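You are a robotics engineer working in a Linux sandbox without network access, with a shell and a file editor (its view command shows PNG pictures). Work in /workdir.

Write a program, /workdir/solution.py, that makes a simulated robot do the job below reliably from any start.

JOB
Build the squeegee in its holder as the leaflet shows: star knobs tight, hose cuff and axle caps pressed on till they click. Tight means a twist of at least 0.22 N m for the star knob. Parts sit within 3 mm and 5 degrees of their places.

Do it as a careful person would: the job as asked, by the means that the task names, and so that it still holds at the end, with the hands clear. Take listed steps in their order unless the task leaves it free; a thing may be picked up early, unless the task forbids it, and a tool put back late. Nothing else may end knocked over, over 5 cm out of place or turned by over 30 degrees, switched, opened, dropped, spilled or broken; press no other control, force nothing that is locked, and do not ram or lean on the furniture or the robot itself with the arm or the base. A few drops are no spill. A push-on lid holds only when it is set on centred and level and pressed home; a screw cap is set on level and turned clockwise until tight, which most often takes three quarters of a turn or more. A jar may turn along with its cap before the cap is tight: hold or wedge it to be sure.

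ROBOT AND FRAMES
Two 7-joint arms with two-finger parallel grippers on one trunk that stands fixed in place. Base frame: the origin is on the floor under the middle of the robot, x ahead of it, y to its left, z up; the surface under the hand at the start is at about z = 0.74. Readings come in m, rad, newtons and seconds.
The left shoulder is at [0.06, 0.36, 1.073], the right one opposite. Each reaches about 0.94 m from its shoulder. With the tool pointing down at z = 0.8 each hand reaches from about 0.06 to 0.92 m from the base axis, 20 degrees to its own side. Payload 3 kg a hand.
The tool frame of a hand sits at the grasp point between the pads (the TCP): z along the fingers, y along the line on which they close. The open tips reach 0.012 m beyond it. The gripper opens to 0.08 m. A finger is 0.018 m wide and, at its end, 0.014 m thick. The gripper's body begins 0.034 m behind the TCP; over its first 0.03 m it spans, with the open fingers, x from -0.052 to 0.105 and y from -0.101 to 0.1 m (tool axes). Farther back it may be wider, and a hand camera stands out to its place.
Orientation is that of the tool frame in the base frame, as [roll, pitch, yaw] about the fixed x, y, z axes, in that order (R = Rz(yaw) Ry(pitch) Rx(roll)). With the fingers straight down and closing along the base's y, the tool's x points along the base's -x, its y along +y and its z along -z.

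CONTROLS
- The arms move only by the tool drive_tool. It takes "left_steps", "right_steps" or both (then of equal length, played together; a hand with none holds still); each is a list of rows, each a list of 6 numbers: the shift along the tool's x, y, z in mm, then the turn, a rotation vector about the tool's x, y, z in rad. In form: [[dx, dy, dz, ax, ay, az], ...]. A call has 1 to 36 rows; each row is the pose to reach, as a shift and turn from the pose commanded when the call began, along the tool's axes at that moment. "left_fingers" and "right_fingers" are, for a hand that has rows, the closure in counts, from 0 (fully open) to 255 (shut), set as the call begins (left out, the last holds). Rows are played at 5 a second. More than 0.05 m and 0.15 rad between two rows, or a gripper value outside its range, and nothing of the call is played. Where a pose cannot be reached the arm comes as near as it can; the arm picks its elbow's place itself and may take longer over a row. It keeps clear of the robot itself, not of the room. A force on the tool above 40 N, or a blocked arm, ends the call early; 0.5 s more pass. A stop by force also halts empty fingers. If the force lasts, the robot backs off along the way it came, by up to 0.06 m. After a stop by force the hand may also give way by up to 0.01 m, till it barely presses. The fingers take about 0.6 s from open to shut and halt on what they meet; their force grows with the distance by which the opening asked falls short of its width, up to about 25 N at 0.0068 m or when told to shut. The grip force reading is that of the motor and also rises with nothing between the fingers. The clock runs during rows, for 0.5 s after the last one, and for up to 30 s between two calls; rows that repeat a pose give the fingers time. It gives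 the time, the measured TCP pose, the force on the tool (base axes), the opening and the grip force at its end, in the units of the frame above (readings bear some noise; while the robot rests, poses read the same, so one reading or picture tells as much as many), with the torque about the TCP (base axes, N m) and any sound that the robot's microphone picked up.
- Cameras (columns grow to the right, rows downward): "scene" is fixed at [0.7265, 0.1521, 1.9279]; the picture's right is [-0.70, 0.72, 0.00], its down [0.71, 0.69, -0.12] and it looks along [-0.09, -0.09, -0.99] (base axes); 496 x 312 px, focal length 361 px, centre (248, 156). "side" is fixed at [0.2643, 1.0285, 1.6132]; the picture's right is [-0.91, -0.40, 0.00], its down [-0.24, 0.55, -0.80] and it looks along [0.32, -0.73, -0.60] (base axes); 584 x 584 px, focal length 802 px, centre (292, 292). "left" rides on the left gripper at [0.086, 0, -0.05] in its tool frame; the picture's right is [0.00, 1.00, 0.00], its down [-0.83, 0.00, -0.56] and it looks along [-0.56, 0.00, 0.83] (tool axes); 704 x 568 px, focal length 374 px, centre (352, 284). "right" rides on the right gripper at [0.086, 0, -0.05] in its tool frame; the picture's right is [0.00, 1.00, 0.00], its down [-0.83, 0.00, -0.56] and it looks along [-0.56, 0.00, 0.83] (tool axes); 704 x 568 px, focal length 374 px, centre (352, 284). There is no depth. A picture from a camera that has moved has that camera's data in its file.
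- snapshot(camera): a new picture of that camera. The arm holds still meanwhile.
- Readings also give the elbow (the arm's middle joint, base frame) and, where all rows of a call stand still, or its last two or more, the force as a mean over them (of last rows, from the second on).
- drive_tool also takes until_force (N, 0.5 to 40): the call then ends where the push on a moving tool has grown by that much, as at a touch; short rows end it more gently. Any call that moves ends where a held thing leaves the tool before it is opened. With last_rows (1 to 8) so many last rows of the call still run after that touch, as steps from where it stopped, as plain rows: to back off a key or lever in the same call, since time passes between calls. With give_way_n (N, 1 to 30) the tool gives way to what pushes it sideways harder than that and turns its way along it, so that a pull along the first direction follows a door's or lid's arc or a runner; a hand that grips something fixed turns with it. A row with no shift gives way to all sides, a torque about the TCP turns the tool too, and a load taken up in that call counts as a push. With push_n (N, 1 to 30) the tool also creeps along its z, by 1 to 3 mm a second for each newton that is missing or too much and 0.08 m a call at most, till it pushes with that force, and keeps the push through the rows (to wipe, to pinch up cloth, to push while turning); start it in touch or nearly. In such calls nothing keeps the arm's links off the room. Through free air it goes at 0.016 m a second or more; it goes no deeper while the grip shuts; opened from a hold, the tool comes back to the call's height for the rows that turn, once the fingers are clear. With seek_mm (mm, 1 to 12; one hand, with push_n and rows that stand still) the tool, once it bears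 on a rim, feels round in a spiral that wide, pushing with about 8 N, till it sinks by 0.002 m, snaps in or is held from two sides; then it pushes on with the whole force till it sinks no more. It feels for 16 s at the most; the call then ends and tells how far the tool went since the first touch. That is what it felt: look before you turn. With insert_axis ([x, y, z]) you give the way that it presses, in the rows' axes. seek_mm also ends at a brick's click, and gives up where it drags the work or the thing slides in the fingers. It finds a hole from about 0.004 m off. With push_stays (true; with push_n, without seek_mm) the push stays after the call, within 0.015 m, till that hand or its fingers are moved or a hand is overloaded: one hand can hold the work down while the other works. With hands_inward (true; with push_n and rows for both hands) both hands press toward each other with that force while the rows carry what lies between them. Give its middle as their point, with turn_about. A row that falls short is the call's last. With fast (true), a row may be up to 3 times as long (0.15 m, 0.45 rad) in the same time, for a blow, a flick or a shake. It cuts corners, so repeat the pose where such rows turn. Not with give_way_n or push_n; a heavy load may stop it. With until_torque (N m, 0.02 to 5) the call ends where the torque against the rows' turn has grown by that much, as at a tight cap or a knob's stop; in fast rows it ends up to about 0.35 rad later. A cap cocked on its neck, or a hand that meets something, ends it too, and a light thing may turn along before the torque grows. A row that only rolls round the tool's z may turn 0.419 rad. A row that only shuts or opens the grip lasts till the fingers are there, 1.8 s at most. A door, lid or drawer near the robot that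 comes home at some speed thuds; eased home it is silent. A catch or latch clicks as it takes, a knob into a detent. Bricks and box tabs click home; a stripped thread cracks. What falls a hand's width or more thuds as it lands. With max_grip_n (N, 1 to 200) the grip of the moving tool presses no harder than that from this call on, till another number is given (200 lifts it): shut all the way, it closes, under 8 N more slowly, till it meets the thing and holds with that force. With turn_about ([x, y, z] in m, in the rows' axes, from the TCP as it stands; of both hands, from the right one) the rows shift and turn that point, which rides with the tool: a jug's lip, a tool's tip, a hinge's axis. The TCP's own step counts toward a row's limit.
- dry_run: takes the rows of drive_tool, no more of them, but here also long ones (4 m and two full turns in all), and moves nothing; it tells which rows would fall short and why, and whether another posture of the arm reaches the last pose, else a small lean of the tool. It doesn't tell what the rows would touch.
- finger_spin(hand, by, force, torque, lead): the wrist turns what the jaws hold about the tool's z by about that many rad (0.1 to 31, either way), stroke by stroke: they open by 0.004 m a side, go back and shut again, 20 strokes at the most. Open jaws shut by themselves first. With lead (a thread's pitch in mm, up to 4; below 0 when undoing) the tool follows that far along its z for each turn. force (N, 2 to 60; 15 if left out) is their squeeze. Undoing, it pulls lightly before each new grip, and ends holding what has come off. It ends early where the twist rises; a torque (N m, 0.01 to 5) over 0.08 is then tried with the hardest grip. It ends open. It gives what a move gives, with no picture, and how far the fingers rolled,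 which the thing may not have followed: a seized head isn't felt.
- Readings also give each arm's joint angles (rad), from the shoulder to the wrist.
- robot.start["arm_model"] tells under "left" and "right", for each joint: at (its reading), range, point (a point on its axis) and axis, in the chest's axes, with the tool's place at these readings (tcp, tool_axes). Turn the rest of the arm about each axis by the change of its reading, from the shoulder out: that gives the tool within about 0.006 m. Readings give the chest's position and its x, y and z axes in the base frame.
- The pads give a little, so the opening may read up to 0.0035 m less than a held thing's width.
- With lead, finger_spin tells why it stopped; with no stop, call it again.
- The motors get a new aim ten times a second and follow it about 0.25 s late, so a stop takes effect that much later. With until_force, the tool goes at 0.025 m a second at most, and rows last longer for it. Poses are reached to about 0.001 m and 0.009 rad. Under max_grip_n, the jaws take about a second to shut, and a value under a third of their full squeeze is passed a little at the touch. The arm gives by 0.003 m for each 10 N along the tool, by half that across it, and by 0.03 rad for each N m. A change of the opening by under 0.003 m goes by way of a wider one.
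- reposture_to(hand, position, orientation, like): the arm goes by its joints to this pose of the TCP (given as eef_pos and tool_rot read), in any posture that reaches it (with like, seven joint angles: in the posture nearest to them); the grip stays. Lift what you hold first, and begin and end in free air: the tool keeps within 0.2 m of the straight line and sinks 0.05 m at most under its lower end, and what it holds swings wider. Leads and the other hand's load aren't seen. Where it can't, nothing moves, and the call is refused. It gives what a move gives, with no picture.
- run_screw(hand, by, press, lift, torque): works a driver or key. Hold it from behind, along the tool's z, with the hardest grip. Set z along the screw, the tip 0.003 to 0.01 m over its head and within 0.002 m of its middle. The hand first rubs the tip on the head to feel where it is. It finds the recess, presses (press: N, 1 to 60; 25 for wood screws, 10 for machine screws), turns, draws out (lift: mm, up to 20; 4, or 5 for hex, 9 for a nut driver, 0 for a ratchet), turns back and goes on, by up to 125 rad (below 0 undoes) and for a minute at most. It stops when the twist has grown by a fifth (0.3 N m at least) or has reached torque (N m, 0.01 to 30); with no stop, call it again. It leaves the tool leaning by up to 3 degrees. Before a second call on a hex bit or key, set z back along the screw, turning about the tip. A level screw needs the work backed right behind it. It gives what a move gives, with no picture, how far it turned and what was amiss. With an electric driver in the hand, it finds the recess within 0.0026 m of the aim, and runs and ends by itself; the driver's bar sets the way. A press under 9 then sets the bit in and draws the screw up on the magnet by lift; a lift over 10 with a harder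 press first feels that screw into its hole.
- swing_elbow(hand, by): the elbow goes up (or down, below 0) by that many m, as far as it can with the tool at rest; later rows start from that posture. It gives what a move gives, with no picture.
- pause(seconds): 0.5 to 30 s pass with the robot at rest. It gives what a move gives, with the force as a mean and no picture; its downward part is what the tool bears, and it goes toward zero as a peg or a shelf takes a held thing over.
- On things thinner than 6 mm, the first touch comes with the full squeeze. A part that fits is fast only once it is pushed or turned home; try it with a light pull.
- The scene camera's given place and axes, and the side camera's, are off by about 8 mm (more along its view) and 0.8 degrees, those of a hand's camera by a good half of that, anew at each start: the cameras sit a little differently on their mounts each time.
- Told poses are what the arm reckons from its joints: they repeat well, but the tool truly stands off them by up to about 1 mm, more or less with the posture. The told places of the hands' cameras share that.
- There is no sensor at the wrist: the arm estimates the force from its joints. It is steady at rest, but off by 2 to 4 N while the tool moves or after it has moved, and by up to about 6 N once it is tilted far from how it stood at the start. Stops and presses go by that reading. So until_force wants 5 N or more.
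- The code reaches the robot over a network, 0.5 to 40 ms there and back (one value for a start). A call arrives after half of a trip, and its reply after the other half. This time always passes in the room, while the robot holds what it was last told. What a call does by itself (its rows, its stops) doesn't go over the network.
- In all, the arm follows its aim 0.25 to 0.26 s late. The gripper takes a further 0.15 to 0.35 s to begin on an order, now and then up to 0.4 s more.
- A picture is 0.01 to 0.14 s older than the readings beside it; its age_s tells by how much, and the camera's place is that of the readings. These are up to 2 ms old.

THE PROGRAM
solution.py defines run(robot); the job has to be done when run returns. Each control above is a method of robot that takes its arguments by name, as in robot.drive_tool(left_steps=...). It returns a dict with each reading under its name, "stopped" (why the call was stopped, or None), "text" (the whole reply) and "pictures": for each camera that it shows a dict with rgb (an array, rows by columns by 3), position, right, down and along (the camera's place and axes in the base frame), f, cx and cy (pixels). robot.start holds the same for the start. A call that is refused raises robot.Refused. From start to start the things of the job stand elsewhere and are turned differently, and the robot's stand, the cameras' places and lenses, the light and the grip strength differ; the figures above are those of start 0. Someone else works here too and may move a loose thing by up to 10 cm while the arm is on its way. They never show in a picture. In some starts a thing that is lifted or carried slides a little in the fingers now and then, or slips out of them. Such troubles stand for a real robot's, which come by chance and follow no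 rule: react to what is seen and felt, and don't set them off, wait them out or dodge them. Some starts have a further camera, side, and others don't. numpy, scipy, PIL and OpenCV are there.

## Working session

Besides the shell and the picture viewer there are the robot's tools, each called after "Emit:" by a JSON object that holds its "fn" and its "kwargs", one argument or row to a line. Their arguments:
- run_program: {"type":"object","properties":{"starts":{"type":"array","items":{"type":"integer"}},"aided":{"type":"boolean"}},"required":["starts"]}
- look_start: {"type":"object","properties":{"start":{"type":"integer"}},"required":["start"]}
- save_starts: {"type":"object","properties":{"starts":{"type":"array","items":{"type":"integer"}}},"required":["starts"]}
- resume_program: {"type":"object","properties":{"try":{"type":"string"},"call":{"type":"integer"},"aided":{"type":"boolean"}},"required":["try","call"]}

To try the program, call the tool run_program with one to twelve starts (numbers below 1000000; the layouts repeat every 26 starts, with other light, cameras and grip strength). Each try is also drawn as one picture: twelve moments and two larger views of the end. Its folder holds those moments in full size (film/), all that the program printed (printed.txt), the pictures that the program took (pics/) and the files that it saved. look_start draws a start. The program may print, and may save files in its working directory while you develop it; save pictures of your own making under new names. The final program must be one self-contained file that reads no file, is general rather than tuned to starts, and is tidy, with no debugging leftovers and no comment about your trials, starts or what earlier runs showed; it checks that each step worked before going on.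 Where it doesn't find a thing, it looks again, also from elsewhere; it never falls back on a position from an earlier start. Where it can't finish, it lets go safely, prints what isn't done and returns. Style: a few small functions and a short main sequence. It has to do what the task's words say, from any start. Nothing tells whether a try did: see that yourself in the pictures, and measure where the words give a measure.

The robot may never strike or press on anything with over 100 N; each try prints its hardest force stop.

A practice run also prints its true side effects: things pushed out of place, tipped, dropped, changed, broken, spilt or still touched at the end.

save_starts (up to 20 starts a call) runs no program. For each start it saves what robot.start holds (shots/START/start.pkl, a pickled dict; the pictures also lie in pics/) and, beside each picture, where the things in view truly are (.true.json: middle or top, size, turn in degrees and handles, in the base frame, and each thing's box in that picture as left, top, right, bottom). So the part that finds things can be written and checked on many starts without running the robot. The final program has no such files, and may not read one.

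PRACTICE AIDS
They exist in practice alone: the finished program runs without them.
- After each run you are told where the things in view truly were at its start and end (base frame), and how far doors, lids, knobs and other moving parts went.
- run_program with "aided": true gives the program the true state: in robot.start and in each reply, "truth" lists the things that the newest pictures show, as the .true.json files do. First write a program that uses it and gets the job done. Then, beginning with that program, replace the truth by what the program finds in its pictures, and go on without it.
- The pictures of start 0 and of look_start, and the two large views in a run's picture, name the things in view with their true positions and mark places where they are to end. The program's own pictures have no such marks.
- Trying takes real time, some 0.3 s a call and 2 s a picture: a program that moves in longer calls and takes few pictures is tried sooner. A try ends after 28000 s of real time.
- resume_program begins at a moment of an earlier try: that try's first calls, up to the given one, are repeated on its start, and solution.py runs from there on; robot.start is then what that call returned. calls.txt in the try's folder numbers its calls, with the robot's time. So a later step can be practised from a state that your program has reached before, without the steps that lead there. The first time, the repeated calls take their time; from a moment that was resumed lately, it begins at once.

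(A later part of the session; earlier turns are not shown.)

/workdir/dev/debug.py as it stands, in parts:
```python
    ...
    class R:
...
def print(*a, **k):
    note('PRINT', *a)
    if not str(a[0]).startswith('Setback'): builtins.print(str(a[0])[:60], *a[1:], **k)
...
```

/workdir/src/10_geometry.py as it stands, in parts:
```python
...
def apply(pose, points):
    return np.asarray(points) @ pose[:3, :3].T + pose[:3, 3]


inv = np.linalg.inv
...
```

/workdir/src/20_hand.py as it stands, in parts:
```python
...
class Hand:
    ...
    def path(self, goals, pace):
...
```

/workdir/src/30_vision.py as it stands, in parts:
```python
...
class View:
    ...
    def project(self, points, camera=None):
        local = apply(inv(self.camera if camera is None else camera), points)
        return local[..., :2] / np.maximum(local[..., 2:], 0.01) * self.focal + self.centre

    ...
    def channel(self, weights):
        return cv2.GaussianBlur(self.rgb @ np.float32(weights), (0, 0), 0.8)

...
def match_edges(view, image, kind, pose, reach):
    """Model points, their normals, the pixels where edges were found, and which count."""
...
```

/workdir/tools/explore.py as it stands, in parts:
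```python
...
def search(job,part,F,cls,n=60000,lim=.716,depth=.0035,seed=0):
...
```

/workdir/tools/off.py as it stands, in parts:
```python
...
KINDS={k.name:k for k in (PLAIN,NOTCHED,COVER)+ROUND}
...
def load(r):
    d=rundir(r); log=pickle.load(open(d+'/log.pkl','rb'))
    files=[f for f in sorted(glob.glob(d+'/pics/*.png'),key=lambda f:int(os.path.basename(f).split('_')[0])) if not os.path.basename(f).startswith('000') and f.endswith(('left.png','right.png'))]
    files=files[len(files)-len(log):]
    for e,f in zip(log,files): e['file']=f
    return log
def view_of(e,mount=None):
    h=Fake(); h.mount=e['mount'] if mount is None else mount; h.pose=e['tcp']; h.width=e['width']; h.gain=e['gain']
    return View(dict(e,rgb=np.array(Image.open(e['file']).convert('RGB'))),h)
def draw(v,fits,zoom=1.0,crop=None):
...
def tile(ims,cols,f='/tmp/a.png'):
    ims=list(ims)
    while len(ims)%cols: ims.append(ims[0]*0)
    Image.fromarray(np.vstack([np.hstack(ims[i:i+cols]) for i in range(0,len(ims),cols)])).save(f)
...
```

```bash
cd /workdir && awk '/STEP 11 debris/{f=1} f{print; n++} n>34{exit}' runs/026_start66/trace.txt | cut -c1-330; cat tools/pics.py; for s in 81 60 63 51 84 54 59 69; do grep 'is_seated debris' runs/026_start$s/trace.txt | cut -c1-150; done
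```

```text
[1440 c594 v66 3306] STEP 11 debris grid
[1440 c594 v66 3306] MARK before 11 debris grid 594
[1440 c594 v66 3306] PLAN debris grid  [ 0.6029 -0.3547] 0.3 right lean 0.30 put 0.0 0 0
[1444 c595 v66 3308] r travel>go 14 w>0.0380  p [0.6023, -0.3558, 0.8099] miss [0.3, -1.1, 0.3, 1.5, 3.0, 5.7] F [-1.2, 0.6, 0.0] T [-0.14, -0.19, 0.05] w 0.0378 0.1 
[1445 c596 v66 3309] r trim>go 3 w>0.0380  p [0.6022, -0.3551, 0.809] miss [0.2, -0.4, -0.6, 1.5, 3.0, -2.3] F [-1.5, 0.0, -0.2] T [-0.13, -0.27, 0.11] w 0.0378 0.1 
[1446 c597 v66 3309] r approach>trim 2   p [0.6019, -0.3539, 0.81] miss [0.1, 0.5, -0.2, -4.8, 0.9, -5.1] F [-0.2, 1.2, 1.3] T [-0.25, -0.11, -0.03] w 0.0378 0.0 
[1446 c598 v67 3311] PLAN debris grid  [ 0.6024 -0.3552] 0.3 right lean 0.30 put 0.0 0 0
[1449 c599 v67 3313] r travel>go 10 w>0.0380  p [0.602, -0.3557, 0.7757] miss [0.5, -0.5, -0.3, 1.5, -2.0, -2.3] F [0.1, 1.0, 0.5] T [-0.15, -0.02, 0.08] w 0.0378 0.1 
[1450 c600 v67 3314] r trim>go 3 w>0.0380  p [0.602, -0.3557, 0.7758] miss [0.5, -0.5, -0.2, 1.5, -2.0, -2.3] F [0.7, 0.9, 0.7] T [-0.16, -0.01, 0.06] w 0.0378 0.1 
[1451 c601 v67 3314] r approach>trim 2   p [0.6013, -0.3548, 0.7758] miss [0.3, -0.1, -0.3, 3.0, -4.0, -4.6] F [0.5, 0.6, -0.2] T [-0.16, -0.08, 0.05] w 0.0378 0.1 
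[1451 c601 v67 3314] GRASP debris grid cost 0.00 play 16 slide 0
[1453 c602 v67 3315] r grasp>feel 4  {'until_force': 6} p [0.6018, -0.3552, 0.7645] miss [0.3, 0.0, 0.0, 1.5, -2.0, -2.3] F [0.4, 1.6, 2.8] T [-0.22, -0.01, 0.04] w 0.0378 0.1 
[1454 c603 v67 3316] r take>grip 1 w>0.0000 {'max_grip_n': 200} p [0.6018, -0.3551, 0.7645] miss [0.3, 0.1, 0.0, 1.5, -2.0, -2.3] F [-0.1, 1.3, 2.7] T [-0.19, -0.09, 0.02] w 0.0204 27.1 
[1461 c604 v67 3321] r carry>go 32   p [0.8072, 0.0488, 0.8744] miss [1.8, -0.2, -0.7, 1.2, -5.1, -4.5] F [-0.6, 0.6, 1.2] T [-0.24, -0.14, -0.02] w 0.0204 26.8 
[1461 c605 v68 3322] HELD debris grid 0.84 [-1.5, 0.6, 0.5, -0.2, -4.9, -0.3]
[1462 c606 v68 3323] r trim>go 3   p [0.806, 0.0494, 0.866] miss [-0.0, -0.7, -0.1, -2.8, 1.8, 2.5] F [-0.2, 0.0, 0.3] T [-0.16, -0.14, 0.05] w 0.0204 26.8 
[1463 c607 v68 3324] r bring>trim 2   p [0.8063, 0.0507, 0.866] miss [0.2, -0.1, -0.2, -5.6, 3.7, 6.9] F [-0.4, -0.1, 0.7] T [-0.25, -0.1, 0.09] w 0.0204 26.8 
[1465 c608 v68 3327] r lower>feel 8  {'until_force': 6} p [0.8065, 0.0511, 0.8625] miss [0.4, 0.3, 8.4, -4.1, 1.1, 6.9] F [-1.1, 0.7, 2.1] T [-0.26, -0.2, 0.05] w 0.0204 26.9 stopped in row 6 (right hand): the force on the tool changed by as much as was asked; the commanded pose now lies on the row's line, as far along as the to
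[1466 c609 v68 3330] r lower>feel 6  {'until_force': 6} p [0.806, 0.0504, 0.8624] miss [-0.1, -0.4, 8.3, -5.1, 2.8, -4.1] F [-0.3, -0.4, 1.5] T [-0.13, -0.11, 0.11] w 0.0204 27.3 stopped in row 5 (right hand): the force on the tool changed by as much as was asked; the commanded pose now lies on the row's line, as far along as th
[1472 c610 v68 3347] r lower>seek 2  {'push_n': 10, 'seek_mm': 4} p [0.8028, 0.0486, 0.8554] miss [-3.2, -1.8, -7.0, 4.6, -2.0, 0.9] F [2.1, 0.3, 1.8] T [-0.24, -0.09, 0.05] w 0.0205 27.0 the right tool went since the first touch: [-0.0032, -0.0016, -0.007] | stopped in row 2 (right hand): it sank and bears again, or is held fro
[1473 c611 v68 3350] r lower>feel 2  {'until_force': 6} p [0.8028, 0.0486, 0.8554] miss [0.0, 0.0, 1.3, 1.7, 0.9, 0.6] F [1.7, -0.1, 3.7] T [-0.27, -0.13, -0.02] w 0.0205 27.4 
[1474 c612 v68 3352] r let_go>grip 1 w>0.0265 {'max_grip_n': 200} p [0.8026, 0.0485, 0.8542] miss [-0.2, -0.1, 0.1, 1.7, 0.9, 0.6] F [-0.1, 0.8, 1.0] T [-0.26, -0.09, -0.07] w 0.0265 0.1 
[1476 c613 v68 3353] r let_go>go 4   p [0.8026, 0.0488, 0.9038] miss [-0.2, 0.2, -0.3, 1.7, 0.9, 0.6] F [-0.4, -0.2, -0.8] T [-0.11, -0.17, -0.01] w 0.0265 0.1 
[1476 c614 v69 3354] ONBODY is_seated debris grid 0.47 [1.3, 1.1, 7.5, -6.1, 8.5, 10.4]
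[1476 c614 v69 3354] NOT SEATED debris grid
[1479 c615 v69 3356] r leave_seated>feel 14  {'until_force': 6} p [0.803, 0.0484, 0.854] miss [0.2, -0.2, -0.1, 0.0, 0.0, -0.0] F [-0.3, 0.3, 1.1] T [-0.22, -0.11, -0.02] w 0.0265 0.1 
[1480 c616 v69 3358] r take>grip 1 w>0.0000 {'max_grip_n': 200} p [0.803, 0.0485, 0.854] miss [0.2, -0.1, -0.1, 1.7, 0.9, 0.6] F [0.1, 0.2, 0.8] T [-0.16, -0.08, 0.04] w 0.0206 26.6 
[1480 c616 v69 3358] PRINT Setback: the debris grid did not go home.
[1482 c617 v69 3361] r put_back>feel 4  {'until_force': 30} p [0.8031, 0.0489, 0.8636] miss [0.3, 0.3, -0.5, 1.7, 0.9, 0.6] F [0.1, -0.3, -0.4] T [-0.13, -0.16, -0.04] w 0.0206 27.3 
[1484 c618 v69 3363] r put_back>feel 10  {'until_force': 15} p [0.8034, 0.0487, 0.9] miss [0.6, 0.1, 0.0, -0.0, -0.0, 0.0] F [0.5, 0.4, -0.6] T [-0.06, -0.17, 0.06] w 0.0206 26.9 
[1489 c619 v69 3367] r travel>go 23   p [0.6015, -0.3553, 0.7838] miss [0.0, -0.1, -0.7, -1.5, -0.0, 2.7] F [-1.2, 0.5, 1.3] T [-0.13, -0.28, 0.03] w 0.0206 27.2 
[1492 c620 v69 3369] r put_back>feel 8  {'until_force': 6} p [0.6013, -0.3552, 0.7645] miss [-0.2, 0.0, -0.5, -1.5, -0.0, 2.7] F [-0.7, 0.1, 0.5] T [-0.04, -0.19, 0.22] w 0.0206 27.0 
[1493 c621 v69 3370] r let_go>grip 1 w>0.0286 {'max_grip_n': 200} p [0.6013, -0.3552, 0.7644] miss [-0.2, 0.0, -0.6, -1.5, -0.0, 2.7] F [-0.4, -0.1, 1.1] T [-0.02, -0.12, 0.19] w 0.0287 0.1 
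[1494 c622 v69 3371] r let_go>go 4   p [0.601, -0.3548, 0.8141] miss [-0.5, 0.4, -0.9, -1.5, -0.0, 2.7] F [-0.2, 1.6, 0.5] T [-0.22, -0.15, 0.09] w 0.0287 0.1 
[1496 c623 v69 3372] r travel>go 8 w>0.0800  p [0.5408, -0.3549, 0.9408] miss [0.5, -0.2, 0.4, -1.5, 0.0, -5.6] F [-0.1, 0.9, 1.5] T [-0.11, -0.08, 0.02] w 0.08 0.1 
"""tools/pics.py RUN cols zoom size start:view ... -> crops round the last fitted part"""
import sys; sys.path.insert(0,'/workdir/tools')
from off import *
run,cols,zoom,sz=int(sys.argv[1]),int(sys.argv[2]),float(sys.argv[3]),int(sys.argv[4]); ims=[]; logs={}
for a in sys.argv[5:]:
    s,i,*which=a.split(':'); i=int(i)
    if s not in logs: logs[s]=load(f'/workdir/runs/{run:03d}_start{s}')
    e=logs[s][i]; v=view_of(e); fits=[(n,p) for n,_,p,_ in e['fits'] if n!='body']
    if which: fits=[f for f in fits if which[0] in f[0]]
    if e['tag']=='look_at_bench' and not which: fits=[]
    fits=fits[-1:] if which else list({n:(n,p) for n,p in fits}.values())
    c=v.project(apply(fits[0][1],[0,0,KINDS[fits[0][0]].height/2])) if fits and zoom>.75 else (352,284 if zoom<=.75 else 400)
    im=draw(v,fits,zoom,(*c,sz)); cv2.putText(im,f"{s}:{i} {e['tag']}",(4,16),0,0.5,(255,0,255),2); ims.append(im)
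tile(ims,cols)
[1436 c628 v72 3098] ONBODY is_seated debris grid 0.66 [-0.7, -0.5, 0.2, 2.9, -4.1, 52.3]
[1466 c614 v69 3244] ONBODY is_seated debris grid 0.58 [0.2, -0.6, 2.0, 3.0, 7.5, 43.8]
[1358 c573 v67 2997] ONBODY is_seated debris grid 0.57 [-0.7, 0.5, 1.1, -1.5, -0.7, 2.2]
[1426 c595 v66 3146] ONBODY is_seated debris grid 0.66 [-0.2, 0.6, 1.7, -5.4, 1.0, 18.1]
[1261 c535 v55 3141] ONBODY is_seated debris grid 0.5 [0.4, 0.2, 1.3, -4.6, 5.2, -38.1]
[1299 c561 v58 3192] ONBODY is_seated debris grid 0.66 [-0.0, -0.3, 0.2, -1.9, 1.3, -22.8]
[1346 c581 v60 3203] ONBODY is_seated debris grid 0.61 [-1.4, -0.4, -0.8, 4.8, -8.8, -17.8]
[1332 c549 v62 3032] ONBODY is_seated debris grid 0.62 [-0.1, -0.6, 0.8, 4.7, 5.0, 24.0]
```

```bash
cd /workdir && python3 tools/pics.py 26 4 2.5 140 66:68:grid 66:69:grid 66:73:grid 66:77:grid 66:81:grid 66:85:grid 66:89:grid 81:72:grid
```

```text
(no output)
```

View /tmp/a.png

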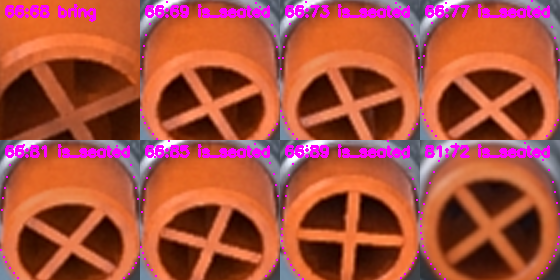

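```bash
cd /workdir && python3 tools/pics.py 26 4 2.5 330 66:68:grid 66:69:grid 66:73:grid 66:77:grid 66:81:grid 66:85:grid 66:89:grid 81:72:grid
```

```text
(no output)
```

View /tmp/a.png

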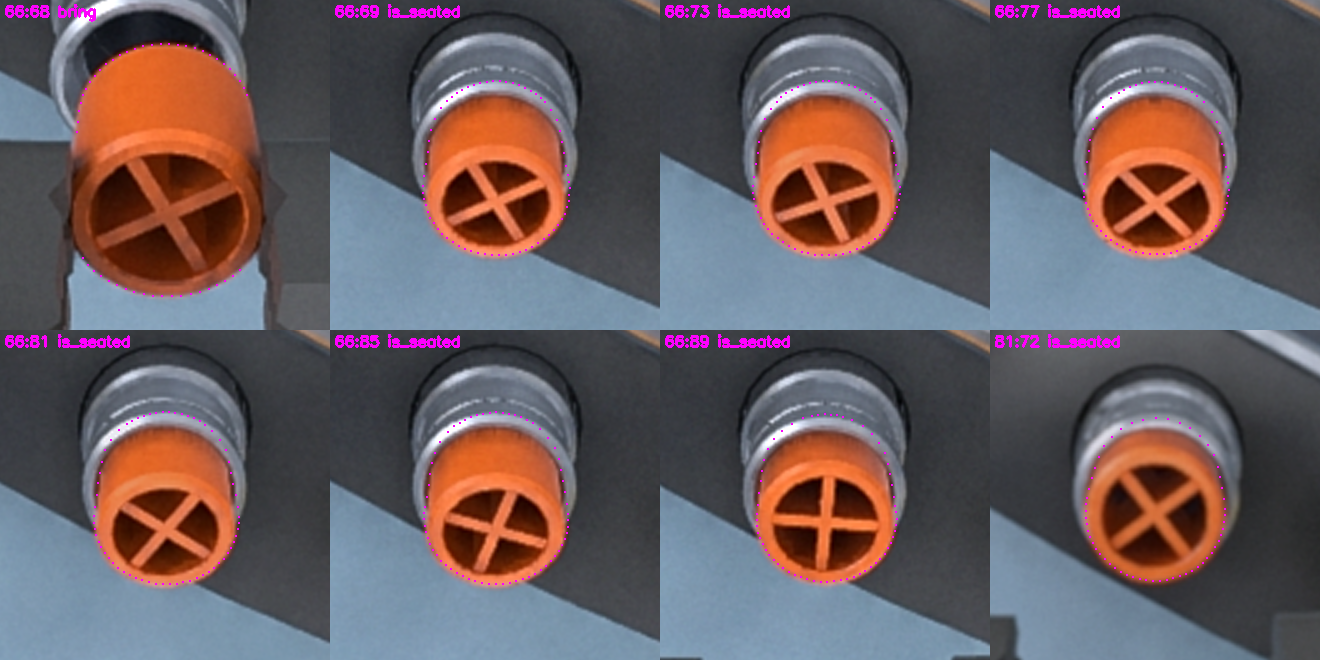

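```bash
cd /workdir && awk '/STEP 11 debris/{f=1} /STEP 12/{f=0} f' runs/026_start66/trace.txt | grep -E 'HELD|lower>|bring>trim|take>grip|PLAN' | sed -e "s/{[^}]*}//" -e 's/stopped in row.*the force on the tool changed.*/TOUCH/' -e 's/| stopped in.*//' -e 's/ T \[[^]]*\]//' | cut -c1-220; for s in 81 60 63 51 84 54 59 69; do echo $s;  awk '/STEP 11 debris/{f=1} /STEP 12/{f=0} f' runs/026_start$s/trace.txt | grep -E 'HELD|lower>' | sed -e "s/{[^}]*}//" -e 's/stopped in row.*the force on the tool changed.*/TOUCH/' -e 's/| stopped in.*//' -e 's/ T \[[^]]*\]//' | cut -c1-220; done
```

```text
[1440 c594 v66 3306] PLAN debris grid  [ 0.6029 -0.3547] 0.3 right lean 0.30 put 0.0 0 0
[1446 c598 v67 3311] PLAN debris grid  [ 0.6024 -0.3552] 0.3 right lean 0.30 put 0.0 0 0
[1454 c603 v67 3316] r take>grip 1 w>0.0000  p [0.6018, -0.3551, 0.7645] miss [0.3, 0.1, 0.0, 1.5, -2.0, -2.3] F [-0.1, 1.3, 2.7] w 0.0204 27.1 
[1461 c605 v68 3322] HELD debris grid 0.84 [-1.5, 0.6, 0.5, -0.2, -4.9, -0.3]
[1463 c607 v68 3324] r bring>trim 2   p [0.8063, 0.0507, 0.866] miss [0.2, -0.1, -0.2, -5.6, 3.7, 6.9] F [-0.4, -0.1, 0.7] w 0.0204 26.8 
[1465 c608 v68 3327] r lower>feel 8   p [0.8065, 0.0511, 0.8625] miss [0.4, 0.3, 8.4, -4.1, 1.1, 6.9] F [-1.1, 0.7, 2.1] w 0.0204 26.9 TOUCH
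[1466 c609 v68 3330] r lower>feel 6   p [0.806, 0.0504, 0.8624] miss [-0.1, -0.4, 8.3, -5.1, 2.8, -4.1] F [-0.3, -0.4, 1.5] w 0.0204 27.3 TOUCH
[1472 c610 v68 3347] r lower>seek 2   p [0.8028, 0.0486, 0.8554] miss [-3.2, -1.8, -7.0, 4.6, -2.0, 0.9] F [2.1, 0.3, 1.8] w 0.0205 27.0 the right tool went since the first touch: [-0.0032, -0.0016, -0.007] 
[1473 c611 v68 3350] r lower>feel 2   p [0.8028, 0.0486, 0.8554] miss [0.0, 0.0, 1.3, 1.7, 0.9, 0.6] F [1.7, -0.1, 3.7] w 0.0205 27.4 
[1480 c616 v69 3358] r take>grip 1 w>0.0000  p [0.803, 0.0485, 0.854] miss [0.2, -0.1, -0.1, 1.7, 0.9, 0.6] F [0.1, 0.2, 0.8] w 0.0206 26.6 
[1496 c624 v70 3374] PLAN debris grid  [ 0.6039 -0.3557] 0.31 right lean 0.30 put 0.0 0 0
[1502 c628 v71 3380] PLAN debris grid  [ 0.6025 -0.3559] 0.3 right lean 0.30 put 0.0 0 0
[1511 c633 v71 3384] r take>grip 1 w>0.0000  p [0.6021, -0.3564, 0.7647] miss [0.4, -0.4, 0.2, 5.3, 0.9, -4.0] F [-1.9, 0.4, 2.2] w 0.0208 26.7 
[1518 c635 v72 3394] HELD debris grid 0.79 [-1.1, 0.8, 0.4, -0.7, -2.2, -2.9]
[1520 c637 v72 3396] r bring>trim 2   p [0.8054, 0.0502, 0.8661] miss [-0.2, -0.3, -0.1, -2.2, -0.1, 4.3] F [-0.5, 1.5, 1.1] w 0.0208 27.0 
[1521 c638 v72 3398] r lower>feel 7   p [0.8051, 0.0503, 0.8625] miss [-0.5, -0.2, 8.2, -3.8, -1.0, 5.7] F [0.2, 0.8, 1.5] w 0.0208 26.7 TOUCH
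[1522 c639 v72 3401] r lower>feel 5   p [0.8058, 0.0503, 0.8625] miss [0.2, -0.2, 8.2, 1.1, 1.8, -1.5] F [-0.2, -0.2, 0.6] w 0.0208 26.3 TOUCH
[1532 c640 v72 3427] r lower>seek 2   p [0.8025, 0.0484, 0.855] miss [-3.3, -1.9, -7.5, 2.5, -4.4, 2.0] F [-0.8, 0.3, 2.5] w 0.0206 27.2 the right tool went since the first touch: [-0.0035, -0.0019, -0.0077] 
[1533 c641 v72 3429] r lower>feel 2   p [0.8025, 0.0484, 0.855] miss [0.0, 0.0, 0.7, -0.0, 0.0, -0.0] F [-0.4, 0.3, 4.2] w 0.0206 26.7 
[1540 c646 v73 3436] r take>grip 1 w>0.0000  p [0.8031, 0.0486, 0.8539] miss [0.6, 0.2, -0.4, -0.0, 0.0, -0.0] F [-0.1, 1.9, 1.6] w 0.021 27.4 
[1556 c654 v74 3452] PLAN debris grid  [ 0.6038 -0.3559] 0.31 right lean 0.30 put 0.0 0 0
[1562 c658 v75 3457] PLAN debris grid  [ 0.6026 -0.3554] 0.3 right lean 0.30 put 0.0 0 0
[1570 c663 v75 3461] r take>grip 1 w>0.0000  p [0.6024, -0.3551, 0.7655] miss [0.7, 0.1, 1.0, -3.4, 0.5, 2.6] F [-0.2, 1.1, 1.8] w 0.0206 27.1 
[1577 c665 v76 3468] HELD debris grid 0.87 [-1.0, 0.6, 0.8, -0.1, -1.2, -0.4]
[1579 c667 v76 3469] r bring>trim 2   p [0.8058, 0.0503, 0.8671] miss [-0.2, 0.4, -0.1, 2.6, 1.5, 2.8] F [-0.6, 0.7, 0.2] w 0.0206 27.2 
[1581 c668 v76 3472] r lower>feel 8   p [0.8059, 0.0501, 0.8633] miss [-0.1, 0.2, 8.2, 2.6, 1.5, 2.8] F [0.7, 0.8, 0.9] w 0.0206 26.5 TOUCH
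[1582 c669 v76 3475] r lower>feel 6   p [0.806, 0.0503, 0.8634] miss [0.0, 0.4, 8.3, 2.6, 1.5, 2.8] F [0.3, 0.8, 1.5] w 0.0206 27.1 TOUCH
[1591 c670 v76 3496] r lower>seek 2   p [0.8028, 0.0485, 0.8559] miss [-3.2, -1.8, -7.5, 0.2, 3.6, 1.6] F [2.0, 0.7, 4.0] w 0.0206 26.9 the right tool went since the first touch: [-0.0034, -0.0019, -0.0074] 
[1592 c671 v76 3497] r lower>feel 2   p [0.8028, 0.0485, 0.8559] miss [0.0, 0.0, 0.8, 2.2, 0.1, 1.6] F [1.4, 0.5, 5.6] w 0.0206 27.3 
[1599 c676 v77 3504] r take>grip 1 w>0.0000  p [0.803, 0.0483, 0.855] miss [0.2, -0.2, -0.1, 1.7, 1.0, 1.6] F [-0.1, 0.5, 1.5] w 0.021 26.8 
[1615 c684 v78 3518] PLAN debris grid  [ 0.6071 -0.3567] 0.32 right lean 0.30 put 0.0 0 0
[1621 c688 v79 3524] PLAN debris grid  [ 0.6058 -0.3557] 0.32 right lean 0.30 put 0.0 0 0
[1627 c692 v79 3526] r take>grip 1 w>0.0000  p [0.6052, -0.3553, 0.7647] miss [0.2, 0.0, 0.3, -2.9, -3.1, 3.5] F [-0.8, 0.0, 1.9] w 0.0206 26.8 
[1634 c694 v80 3532] HELD debris grid 0.94 [-1.5, 0.3, 0.7, -0.1, -3.3, -1.0]
[1636 c696 v80 3534] r bring>trim 2   p [0.8061, 0.0496, 0.8672] miss [0.5, -0.0, 0.4, -3.1, -0.6, -0.1] F [-0.4, 0.5, 1.1] w 0.0206 26.7 
[1638 c697 v80 3537] r lower>feel 8   p [0.8064, 0.0494, 0.8629] miss [0.8, -0.2, 8.6, -3.1, -0.6, -2.1] F [-1.0, 0.0, 1.3] w 0.0206 27.5 TOUCH
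[1639 c698 v80 3539] r lower>feel 6   p [0.8054, 0.0503, 0.8626] miss [-0.2, 0.7, 8.3, -0.6, -5.0, -0.1] F [-0.7, -0.4, 0.9] w 0.0206 27.1 TOUCH
[1644 c699 v80 3550] r lower>seek 2   p [0.8025, 0.0481, 0.8556] miss [-2.9, -2.2, -7.0, 4.3, 2.5, 1.6] F [0.6, 2.3, 3.4] w 0.0206 27.0 the right tool went since the first touch: [-0.0025, -0.0019, -0.007] 
[1645 c700 v80 3552] r lower>feel 2   p [0.8025, 0.0481, 0.8556] miss [0.0, 0.0, 1.3, -0.0, -0.0, 0.0] F [0.1, 1.6, 4.6] w 0.0206 27.0 
[1652 c705 v81 3558] r take>grip 1 w>0.0000  p [0.8021, 0.0478, 0.8548] miss [-0.4, -0.3, 0.5, -1.7, -0.9, -0.6] F [-0.8, 1.0, 1.7] w 0.0206 26.6 
[1668 c713 v82 3572] PLAN debris grid  [ 0.6091 -0.3579] 0.36 right lean 0.30 put 0.0 0 0
[1675 c717 v83 3576] PLAN debris grid  [ 0.6078 -0.3567] 0.37 right lean 0.30 put 0.0 0 0
[1683 c722 v83 3581] r take>grip 1 w>0.0000  p [0.6078, -0.3564, 0.7647] miss [0.7, -0.3, 0.3, 2.4, 0.6, 0.2] F [-1.2, 0.9, 2.9] w 0.0208 27.2 
[1690 c724 v84 3587] HELD debris grid 0.81 [-1.5, 0.5, 0.5, 0.0, -4.2, -0.4]
[1692 c726 v84 3589] r bring>trim 2   p [0.8068, 0.0497, 0.8663] miss [0.3, -0.2, -0.2, -1.2, -1.8, 3.3] F [0.0, 1.1, 0.9] w 0.0208 26.8 
[1694 c727 v84 3592] r lower>feel 8   p [0.8066, 0.0494, 0.8629] miss [0.1, -0.5, 8.6, -1.2, -1.8, 3.3] F [0.5, 1.6, 1.6] w 0.0208 26.9 TOUCH
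[1695 c728 v84 3595] r lower>feel 6   p [0.8066, 0.051, 0.8629] miss [0.1, 1.1, 8.6, -1.2, -1.8, 3.3] F [-0.1, -0.1, 1.0] w 0.0208 27.5 TOUCH
[1700 c729 v84 3609] r lower>seek 2   p [0.8032, 0.0485, 0.8553] miss [-3.4, -2.5, -7.6, 3.0, 0.6, -1.1] F [-0.5, 0.8, 3.0] w 0.0206 27.2 the right tool went since the first touch: [-0.003, -0.002, -0.0073] 
[1701 c730 v84 3611] r lower>feel 2   p [0.8032, 0.0485, 0.8554] miss [0.0, 0.0, 1.1, 1.0, -1.7, 0.0] F [-0.7, 0.7, 4.6] w 0.0206 27.3 
[1708 c735 v85 3618] r take>grip 1 w>0.0000  p [0.8036, 0.0487, 0.8545] miss [0.4, 0.2, 0.2, -0.0, -0.0, 0.0] F [0.1, 0.1, 1.5] w 0.021 27.1 
[1725 c743 v86 3634] PLAN debris grid  [ 0.6098 -0.3588] 0.42 right lean 0.30 put 0.0 0 0
[1732 c747 v87 3640] PLAN debris grid  [ 0.609  -0.3572] 0.42 right lean 0.30 put 0.0 0 0
[1738 c751 v87 3643] r take>grip 1 w>0.0000  p [0.6086, -0.3567, 0.765] miss [0.1, -0.2, 0.5, 0.9, -1.2, -7.1] F [-0.5, 0.0, 2.2] w 0.0206 27.0 
[1745 c753 v88 3651] HELD debris grid 0.77 [-1.1, 0.5, 1.0, -0.2, -1.5, 0.6]
[1747 c755 v88 3653] r bring>trim 2   p [0.805, 0.0493, 0.8666] miss [-0.3, -0.5, -0.7, 1.2, 7.6, 2.4] F [-0.5, 0.5, 1.9] w 0.0206 27.1 
[1749 c756 v88 3656] r lower>feel 8   p [0.8044, 0.0496, 0.8621] miss [-0.9, -0.2, 7.6, 0.2, 9.3, 2.3] F [-0.8, 0.8, 0.0] w 0.0206 26.7 TOUCH
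[1750 c757 v88 3659] r lower>feel 5   p [0.8052, 0.0499, 0.8629] miss [-0.1, 0.1, 8.4, -3.3, 3.9, 2.6] F [-2.5, -0.4, 0.9] w 0.0206 27.1 TOUCH
[1755 c758 v88 3673] r lower>seek 2   p [0.805, 0.0498, 0.8556] miss [-0.2, -0.1, -7.3, 11.8, -18.6, 0.3] F [-0.6, 1.1, 2.4] w 0.0206 27.3 the right tool went since the first touch: [-0.0007, -0.0003, -0.0074] 
[1756 c759 v88 3676] r lower>feel 2   p [0.8049, 0.0498, 0.8556] miss [-0.1, 0.0, 1.1, 0.5, -0.9, 0.0] F [-0.7, 0.6, 3.4] w 0.0206 27.2 
81
[1421 c619 v71 3072] HELD debris grid 0.69 [-0.1, -0.3, 0.0, 0.2, -1.0, 1.8]
[1425 c622 v71 3076] r lower>feel 7   p [0.8051, 0.0994, 0.8639] miss [1.1, -0.1, 8.2, 0.5, 2.6, -3.2] F [0.4, 0.5, -1.3] w 0.0204 43.6 stops so far: 1, the hardest at 40 N | TOUCH
[1426 c623 v71 3080] r lower>feel 5   p [0.8033, 0.0986, 0.862] miss [-0.7, -0.9, 6.3, -0.5, 0.9, 2.8] F [-0.2, -0.5, -1.8] w 0.0204 43.0 stops so far: 1, the hardest at 40 N | TOUCH
[1432 c624 v71 3092] r lower>seek 2   p [0.8022, 0.098, 0.8564] miss [-1.1, -0.6, -5.6, 12.5, -18.2, -1.0] F [2.3, 1.4, -1.8] w 0.0204 43.4 the right tool went since the first touch: [-0.001, -0.0008, 0.0005] | stops so 
[1433 c625 v71 3094] r lower>feel 2   p [0.8022, 0.0979, 0.8563] miss [0.0, -0.1, 0.6, 2.0, -0.0, 1.0] F [2.1, 2.1, -1.1] w 0.0204 42.8 stops so far: 1, the hardest at 40 N
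60
[1452 c605 v68 3215] HELD debris grid 0.93 [-1.7, -0.2, -0.6, 0.4, -0.8, 1.1]
[1456 c608 v68 3220] r lower>feel 7   p [0.8069, -0.0481, 0.8607] miss [0.5, 0.5, 7.6, 3.0, -2.9, 0.9] F [1.7, -3.1, 0.9] w 0.0209 40.1 TOUCH
[1457 c609 v68 3223] r lower>feel 5   p [0.8064, -0.0484, 0.8607] miss [0.0, 0.2, 7.6, 1.0, -1.7, 0.8] F [1.1, -4.2, 0.8] w 0.0209 39.7 TOUCH
[1462 c610 v68 3238] r lower>seek 2   p [0.8033, -0.0507, 0.8528] miss [-3.1, -2.3, -7.9, -2.5, 4.3, 2.0] F [1.4, -3.8, 3.4] w 0.0209 40.1 the right tool went since the first touch: [-0.0034, -0.0025, -0.008] 
[1463 c611 v68 3240] r lower>feel 2   p [0.8033, -0.0507, 0.8528] miss [0.0, 0.0, -0.3, -0.0, -0.0, 0.0] F [1.7, -3.4, 2.2] w 0.0209 40.1 
63
[1344 c564 v66 2967] HELD debris grid 0.87 [-1.3, -0.2, -0.1, 0.3, -3.1, 1.5]
[1348 c567 v66 2972] r lower>feel 7   p [0.8065, 0.0487, 0.8627] miss [0.8, 0.5, 8.2, -0.7, -2.7, 0.3] F [3.1, 0.2, 2.0] w 0.0206 36.9 TOUCH
[1349 c568 v66 2975] r lower>feel 5   p [0.8057, 0.0485, 0.8626] miss [0.0, 0.3, 8.1, -1.7, -1.0, 0.3] F [2.6, -0.3, 2.3] w 0.0206 37.3 TOUCH
[1354 c569 v66 2990] r lower>seek 2   p [0.8034, 0.0489, 0.8546] miss [-2.3, 0.4, -8.0, 0.8, -1.8, -4.1] F [1.7, -1.1, 2.5] w 0.0206 37.1 the right tool went since the first touch: [-0.003, 0.0004, -0.008] 
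[1355 c570 v66 2993] r lower>feel 2   p [0.8035, 0.0489, 0.8546] miss [0.1, 0.0, 0.1, 1.8, 1.0, 0.6] F [1.4, -1.2, 2.4] w 0.0206 37.1 
51
[1413 c586 v65 3117] HELD debris grid 0.9 [-1.1, 0.3, 0.6, -0.1, -1.9, -0.3]
[1417 c589 v65 3121] r lower>feel 7   p [0.8055, -0.0017, 0.8617] miss [-0.5, -0.4, 8.2, 3.2, -1.6, 0.9] F [0.1, 0.4, -0.8] w 0.0205 44.3 TOUCH
[1418 c590 v65 3124] r lower>feel 5   p [0.8063, -0.0014, 0.8618] miss [0.3, -0.1, 8.3, -2.7, 0.8, 0.1] F [0.9, 0.7, -0.5] w 0.0205 44.2 TOUCH
[1423 c591 v65 3139] r lower>seek 2   p [0.8037, -0.0011, 0.8539] miss [-2.6, 0.3, -7.9, -5.2, -3.1, -1.2] F [1.7, 0.8, 1.3] w 0.0205 43.8 the right tool went since the first touch: [-0.003, 0.0002, -0.008] 
[1424 c592 v65 3141] r lower>feel 2   p [0.8038, -0.0011, 0.8539] miss [0.1, 0.0, 0.4, 1.0, -1.7, 0.0] F [1.6, 1.1, 1.9] w 0.0205 44.2 
84
[1254 c529 v54 3132] HELD debris grid 0.8 [-2.3, -0.1, 1.5, 0.1, 0.6, 0.4]
[1258 c532 v54 3137] r lower>feel 7   p [0.8045, -0.0506, 0.8534] miss [-0.3, -0.1, 1.5, -2.9, 5.3, 3.7] F [0.2, -1.2, 4.2] w 0.0206 22.4 
54
[1293 c556 v57 3182] HELD debris grid 0.85 [-1.7, -0.0, 2.6, -0.1, -4.6, 0.2]
[1297 c558 v57 3188] r lower>feel 8   p [0.8037, 0.0485, 0.8565] miss [0.4, -0.1, 2.3, -1.3, -0.8, -3.0] F [0.7, -0.9, 5.7] w 0.0207 25.9 
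59
[1335 c572 v59 3184] HELD debris grid 0.73 [-0.1, 0.1, 0.3, 0.2, -1.0, 3.1]
[1339 c575 v59 3188] r lower>feel 8   p [0.8037, -0.0016, 0.8632] miss [0.7, -0.4, 7.7, -1.9, -1.2, -3.3] F [-2.5, -2.9, -0.5] w 0.0206 30.2 TOUCH
[1340 c576 v59 3191] r lower>feel 5   p [0.8029, -0.0017, 0.8627] miss [-0.1, -0.5, 7.2, -1.9, -1.2, -3.3] F [-3.1, -2.1, 1.7] w 0.0206 30.3 TOUCH
[1343 c577 v59 3198] r lower>seek 2   p [0.802, -0.0021, 0.8555] miss [-0.9, -0.4, -7.2, 8.9, -2.9, -0.7] F [-2.0, -1.8, 0.0] w 0.0206 29.6 the right tool went since the first touch: [-0.0014, -0.0004, -0.007] 
[1344 c578 v59 3200] r lower>feel 2   p [0.802, -0.0021, 0.8555] miss [0.0, 0.0, -0.0, 0.0, -0.0, -0.0] F [-2.1, -1.9, -0.2] w 0.0206 30.0 
69
[1318 c540 v61 3001] HELD debris grid 0.82 [-1.1, -0.6, 0.7, 0.6, -3.2, -0.4]
[1322 c543 v61 3006] l lower>feel 8   p [0.8044, 0.1498, 0.8616] miss [-0.4, -0.2, 8.5, 1.0, -0.3, -1.4] F [-2.9, -0.2, 0.9] w 0.0209 33.3 TOUCH
[1323 c544 v61 3010] l lower>feel 6   p [0.8059, 0.1503, 0.8614] miss [1.1, 0.3, 8.3, -5.1, 0.3, -3.0] F [-0.9, -0.8, 0.6] w 0.0209 33.0 TOUCH
[1329 c545 v61 3026] l lower>seek 2   p [0.8025, 0.1498, 0.8536] miss [-3.4, -0.5, -7.8, 4.3, -3.2, 4.5] F [-0.4, -0.2, 1.4] w 0.0209 33.1 the left tool went since the first touch: [-0.0033, -0.0006, -0.008] 
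[1330 c546 v61 3028] l lower>feel 2   p [0.8026, 0.1498, 0.8536] miss [0.1, 0.0, 0.5, -0.5, -1.9, -2.0] F [-0.2, 0.0, 2.6] w 0.0209 32.8 
```

```bash
cd /workdir && cat > tools/bias.py <<'E'
"""tools/bias.py runs/DIR.. : in-hand offset, and where the tool ended against its aim, by kind"""
import sys,re,numpy as np,collections
np.set_printoptions(precision=1,suppress=True,linewidth=200)
D=collections.defaultdict(list)
for d in sys.argv[1:]:
    cur=None
    for l in open(d+'/trace.txt'):
        m=re.search(r'HELD (.*?) ([\d.]+) \[(.*)\]',l)
        if m: cur=dict(kind=m[1],held=np.array(eval(m[3]))[:3],seeks=0,d=d.split('start')[1],aim=None,end=None); D[m[1]].append(cur); continue
        if 'STEP' in l or 'PRINT' in l: cur=None
        m=re.search(r'\] ([lr]) (\S+) .* p (\[.*?\]) miss (\[.*?\])',l)
        if cur and m:
            p,miss=np.array(eval(m[3]))*1000,np.array(eval(m[4]))[:3]
            if m[2] in('trim>go',) and cur['end'] is None: cur['aim']=p-miss
            if m[2].startswith('lower>') or m[2].startswith('fit_snap') : cur['end']=p
            if m[2]=='lower>seek': cur['seeks']+=1
for k,v in D.items():
    v=[c for c in v if c['end'] is not None and c['aim'] is not None]
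    if not v: print(k,'held',np.mean([c['held'] for c in D[k]],0),np.std([c['held'] for c in D[k]],0)); continue
    H=np.array([c['held'] for c in v]); E=np.array([(c['end']-c['aim'])[:2] for c in v]); S=np.array([c['seeks']>0 for c in v])
    print(f"{k:22s} n {len(v)} seeks {S.sum()} held",H.mean(0),H.std(0),'moved',E.mean(0),E.std(0),'if sought',E[S].mean(0) if S.any() else '', 'corr %.2f'%np.corrcoef(H[:,0],E[:,0])[0,1])
E
python3 tools/bias.py runs/026_start*
```

```text
plain rubber strip held [-0.2  0.   0.4] [0.3 0.7 0.6]
notched rubber strip held [ 0.  -0.2 -0.4] [0.5 0.7 0.5]
clamp cover            n 12 seeks 1 held [0.1 0.  1.2] [0.1 0.2 0.2] moved [0.2 0.1] [0.5 0.7] if sought [1.4 1.9] corr 0.29
thick washer           n 48 seeks 28 held [ 0.1  0.  -0.3] [0.4 0.3 0.5] moved [-0.6 -0.1] [0.9 0.5] if sought [-1.  -0.2] corr 0.35
debris grid            n 17 seeks 15 held [-1.2  0.1  0.6] [0.6 0.4 0.7] moved [-2.  -0.8] [1.2 0.9] if sought [-2.2 -0.9] corr -0.15
neck seal              n 2 seeks 1 held [-0.   0.2 -0.9] [0.6 0.2 0. ] moved [ -4.4 -17.3] [0.4 0.6] if sought [ -4.8 -16.8] corr -1.00
hose cuff              n 12 seeks 0 held [ 0.1 -0.1 -0.1] [0.3 0.2 0.3] moved [0.2 0.1] [0.3 0.3] if sought  corr -0.61
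flanged bush           n 20 seeks 13 held [ 0.2 -0.  -0.3] [1.2 0.3 1.2] moved [-0.9 -0.1] [0.9 1. ] if sought [-1.3 -0.1] corr -0.07
bumper wheel           n 20 seeks 1 held [ 0.3  0.1 -0. ] [0.7 0.3 0.5] moved [0.1 0. ] [0.5 0.4] if sought [-1.6  0.5] corr 0.08
axle cap               n 19 seeks 7 held [-0.5  0.1 -0. ] [0.4 0.2 0.5] moved [ 0.4 -0. ] [0.9 0.4] if sought [-0.2 -0.2] corr -0.68
star knob held [-0.2  0.1 -0.1] [0.5 0.3 0.4]
```

```bash
cd /workdir && cat tools/off.py; python3 - <<'E'
import json,glob
f=sorted(glob.glob('shots/0/pics/*.true.json'))[0]
t=json.load(open(f))
t=t if isinstance(t,list) else t.get('things',t)
for x in t: print({k:v for k,v in x.items() if k!='box'})
E
```

```text
"""offline access to the program's code and to the views of a run"""
import glob,pickle,sys,os,json
from PIL import Image
exec(''.join(open(f).read() for f in sorted(glob.glob('/workdir/src/*.py'))))
np.set_printoptions(precision=4,suppress=True,linewidth=200)
Kind.__repr__=lambda s:s.name
KINDS={k.name:k for k in (PLAIN,NOTCHED,COVER)+ROUND}
def mm(p): return np.round(untwist(p)*1000,1).tolist()
class Fake: pass
def rundir(r):
    r=str(r)
    return r if os.path.isdir(r) and '/' in r else sorted(glob.glob(f'/workdir/runs/{int(r):03d}_*'))[0]
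def load(r):
    d=rundir(r); log=pickle.load(open(d+'/log.pkl','rb'))
    files=[f for f in sorted(glob.glob(d+'/pics/*.png'),key=lambda f:int(os.path.basename(f).split('_')[0])) if not os.path.basename(f).startswith('000') and f.endswith(('left.png','right.png'))]
    files=files[len(files)-len(log):]
    for e,f in zip(log,files): e['file']=f
    return log
def view_of(e,mount=None):
    h=Fake(); h.mount=e['mount'] if mount is None else mount; h.pose=e['tcp']; h.width=e['width']; h.gain=e['gain']
    return View(dict(e,rgb=np.array(Image.open(e['file']).convert('RGB'))),h)
def draw(v,fits,zoom=1.0,crop=None):
    im=np.clip(v.rgb,0,255).astype(np.uint8)
    M=np.array([[zoom,0,0],[0,zoom,0]],float); size=(int(704*zoom),int(568*zoom))
    if crop is not None: M[:,2]=crop[2]/2-zoom*np.array(crop[:2]); size=(crop[2],crop[2])
    im=cv2.warpAffine(im,M,size,flags=cv2.INTER_CUBIC) if zoom>=1 or crop is not None else cv2.resize(im,size,interpolation=cv2.INTER_AREA)
    for name,pose in fits:
        k=KINDS.get(name); p,n=outline(v,k,pose) if k else slot_edges(v,pose); uv=v.project(apply(pose,p)); uv=uv[v.shows(uv)]
        for q in np.round(uv@M[:,:2].T+M[:,2]).astype(int):
            if 0<=q[0]<size[0]-1 and 0<=q[1]<size[1]-1: im[q[1]:q[1]+1+(zoom>=.7),q[0]:q[0]+1+(zoom>=.7)]=(255,0,255) if k else (0,255,0)
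    return im
def tile(ims,cols,f='/tmp/a.png'):
    ims=list(ims)
    while len(ims)%cols: ims.append(ims[0]*0)
    Image.fromarray(np.vstack([np.hstack(ims[i:i+cols]) for i in range(0,len(ims),cols)])).save(f)
if __name__=='__main__':
    log=load(sys.argv[1]); cols=int(sys.argv[2]); zoom=float(sys.argv[3]); idx=[]
    for a in sys.argv[4:]: idx+=list(range(*map(int,a.split(':')))) if ':' in a else [int(a)]
    ims=[]
    for i in idx or range(len(log)):
        if i>=len(log): break
        e=log[i]; v=view_of(e); last={}
        for n,_,p,s in e['fits']: last[n]=p
        crop=None
        if zoom>1.5:
            ps=[(n,p) for n,p in last.items() if n!='body']
            crop=(*(v.project(apply(ps[-1][1],[0,0,KINDS[ps[-1][0]].height/2])) if ps else (352,400)),int(os.environ.get('SZ',360)))
        im=draw(v,last.items(),zoom,crop); cv2.putText(im,f"{i} {e['tag']}",(4,16),0,0.5,(255,0,255),2); ims.append(im)
    tile(ims,cols)
{'name': 'notched rubber strip', 'centre': [0.657, -0.05, 0.764], 'size': [0.34, 0.034, 0.049], 'yaw': -90.0, 'tilt': 0, 'foot_top_z': [0.74, 0.789]}
{'name': 'plain rubber strip', 'centre': [0.597, -0.077, 0.764], 'size': [0.34, 0.034, 0.049], 'yaw': -86.0, 'tilt': 0, 'foot_top_z': [0.74, 0.789]}
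{'name': 'clamp cover', 'centre': [0.72, -0.05, 0.744], 'size': [0.336, 0.08, 0.009], 'yaw': -90.0, 'tilt': 0, 'foot_top_z': [0.74, 0.749]}
{'name': 'thick washer', 'centre': [0.884, 0.318, 0.744], 'size': [0.024, 0.024, 0.008], 'yaw': 49.0, 'tilt': 0, 'foot_top_z': [0.74, 0.748]}
{'name': 'thick washer', 'centre': [0.691, 0.377, 0.744], 'size': [0.024, 0.024, 0.008], 'yaw': 38.0, 'tilt': 0, 'foot_top_z': [0.74, 0.748]}
{'name': 'thick washer', 'centre': [0.739, -0.286, 0.744], 'size': [0.024, 0.024, 0.008], 'yaw': 111.0, 'tilt': 0, 'foot_top_z': [0.74, 0.748]}
{'name': 'thick washer', 'centre': [0.674, -0.349, 0.744], 'size': [0.024, 0.024, 0.008], 'yaw': 84.0, 'tilt': 0, 'foot_top_z': [0.74, 0.748]}
{'name': 'flanged bush', 'centre': [0.67, 0.206, 0.75], 'size': [0.024, 0.024, 0.021], 'yaw': 164.0, 'tilt': 0, 'foot_top_z': [0.74, 0.761]}
{'name': 'bumper wheel', 'centre': [0.689, 0.285, 0.748], 'size': [0.054, 0.054, 0.017], 'yaw': 15.0, 'tilt': 0, 'foot_top_z': [0.74, 0.757]}
{'name': 'flanged bush', 'centre': [0.69, -0.4, 0.75], 'size': [0.024, 0.024, 0.021], 'yaw': 142.0, 'tilt': 0, 'foot_top_z': [0.74, 0.761]}
{'name': 'bumper wheel', 'centre': [0.717, -0.593, 0.748], 'size': [0.054, 0.054, 0.017], 'yaw': -27.0, 'tilt': 0, 'foot_top_z': [0.74, 0.757]}
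{'name': 'neck seal', 'centre': [0.623, 0.431, 0.744], 'size': [0.045, 0.045, 0.008], 'yaw': 15.0, 'tilt': 0, 'foot_top_z': [0.74, 0.748]}
{'name': 'debris grid', 'centre': [0.785, -0.259, 0.749], 'size': [0.022, 0.022, 0.018], 'yaw': 41.0, 'tilt': 0, 'foot_top_z': [0.74, 0.758]}
{'name': 'star knob', 'centre': [0.721, 0.207, 0.753], 'size': [0.035, 0.035, 0.026], 'yaw': -178.0, 'tilt': 0, 'foot_top_z': [0.74, 0.766]}
{'name': 'star knob', 'centre': [0.889, 0.221, 0.753], 'size': [0.035, 0.035, 0.026], 'yaw': 33.0, 'tilt': 0, 'foot_top_z': [0.74, 0.766]}
{'name': 'star knob', 'centre': [0.765, -0.351, 0.753], 'size': [0.035, 0.035, 0.026], 'yaw': -51.0, 'tilt': 0, 'foot_top_z': [0.74, 0.766]}
```

```bash
cd /workdir && cat > tools/resid.py <<'E'
"""tools/resid.py kind tag runs..: mean edge residual (mm, outward) round the outline, at the expected pose and at the fitted one"""
import sys; sys.path.insert(0,'/workdir/tools')
from off import *
name,tag=sys.argv[1:3]; R={0:[],1:[]}; ims=[]
for d in sys.argv[3:]:
    for e in load(d):
        if e['tag']!=tag: continue
        for n,p0,p1,s in e['fits']:
            if name in n and s>.5 and abs(p0[2,3]-.74)>(.01 if tag=='bring' else -1) and np.linalg.norm((inv(e['tcp'])@p0)[:3,3])<(.035 if tag=='bring' else .07):
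                v=view_of(e); k=KINDS[n]
                for j,p in enumerate((p0,p1)):
                    pts,nor,found,clear=match_edges(v,v.channel(k.contrast),k,p,8 if j==0 else 3)
                    px=v.project(apply(p,pts)); r=np.sum((found-px)*nor,1)*apply(inv(v.camera),apply(p,pts))[:,2]/v.focal*1000
                    a=np.degrees(np.arctan2(nor[:,0],nor[:,1]))
                    R[j].append([np.median(r[m]) if (m:=clear&(abs((a-c+180)%360-180)<15)).any() else np.nan for c in range(-150,181,30)])
                if len(ims)<6 and (not ims or d!=last): ims.append(draw(v,[(n,p0)],3,(*v.project(apply(p0,[0,0,k.height/2])),420))); last=d
np.set_printoptions(precision=2)
print('angle (0=down)',list(range(-150,181,30)),len(R[0]))
for j in R: print(np.nanmean(R[j],0))
tile(ims,3)
E
python3 tools/resid.py grid bring runs/026_start* 2>/dev/null
```

```text
angle (0=down) [-150, -120, -90, -60, -30, 0, 30, 60, 90, 120, 150, 180] 17
[-0.42 -0.33 -0.16 -0.51 -0.06  0.05  0.05 -0.01 -0.02 -0.22 -0.32 -0.44]
[-0.01  0.03  0.08 -0.12 -0.03  0.   -0.   -0.07  0.1  -0.   -0.   -0.04]
```

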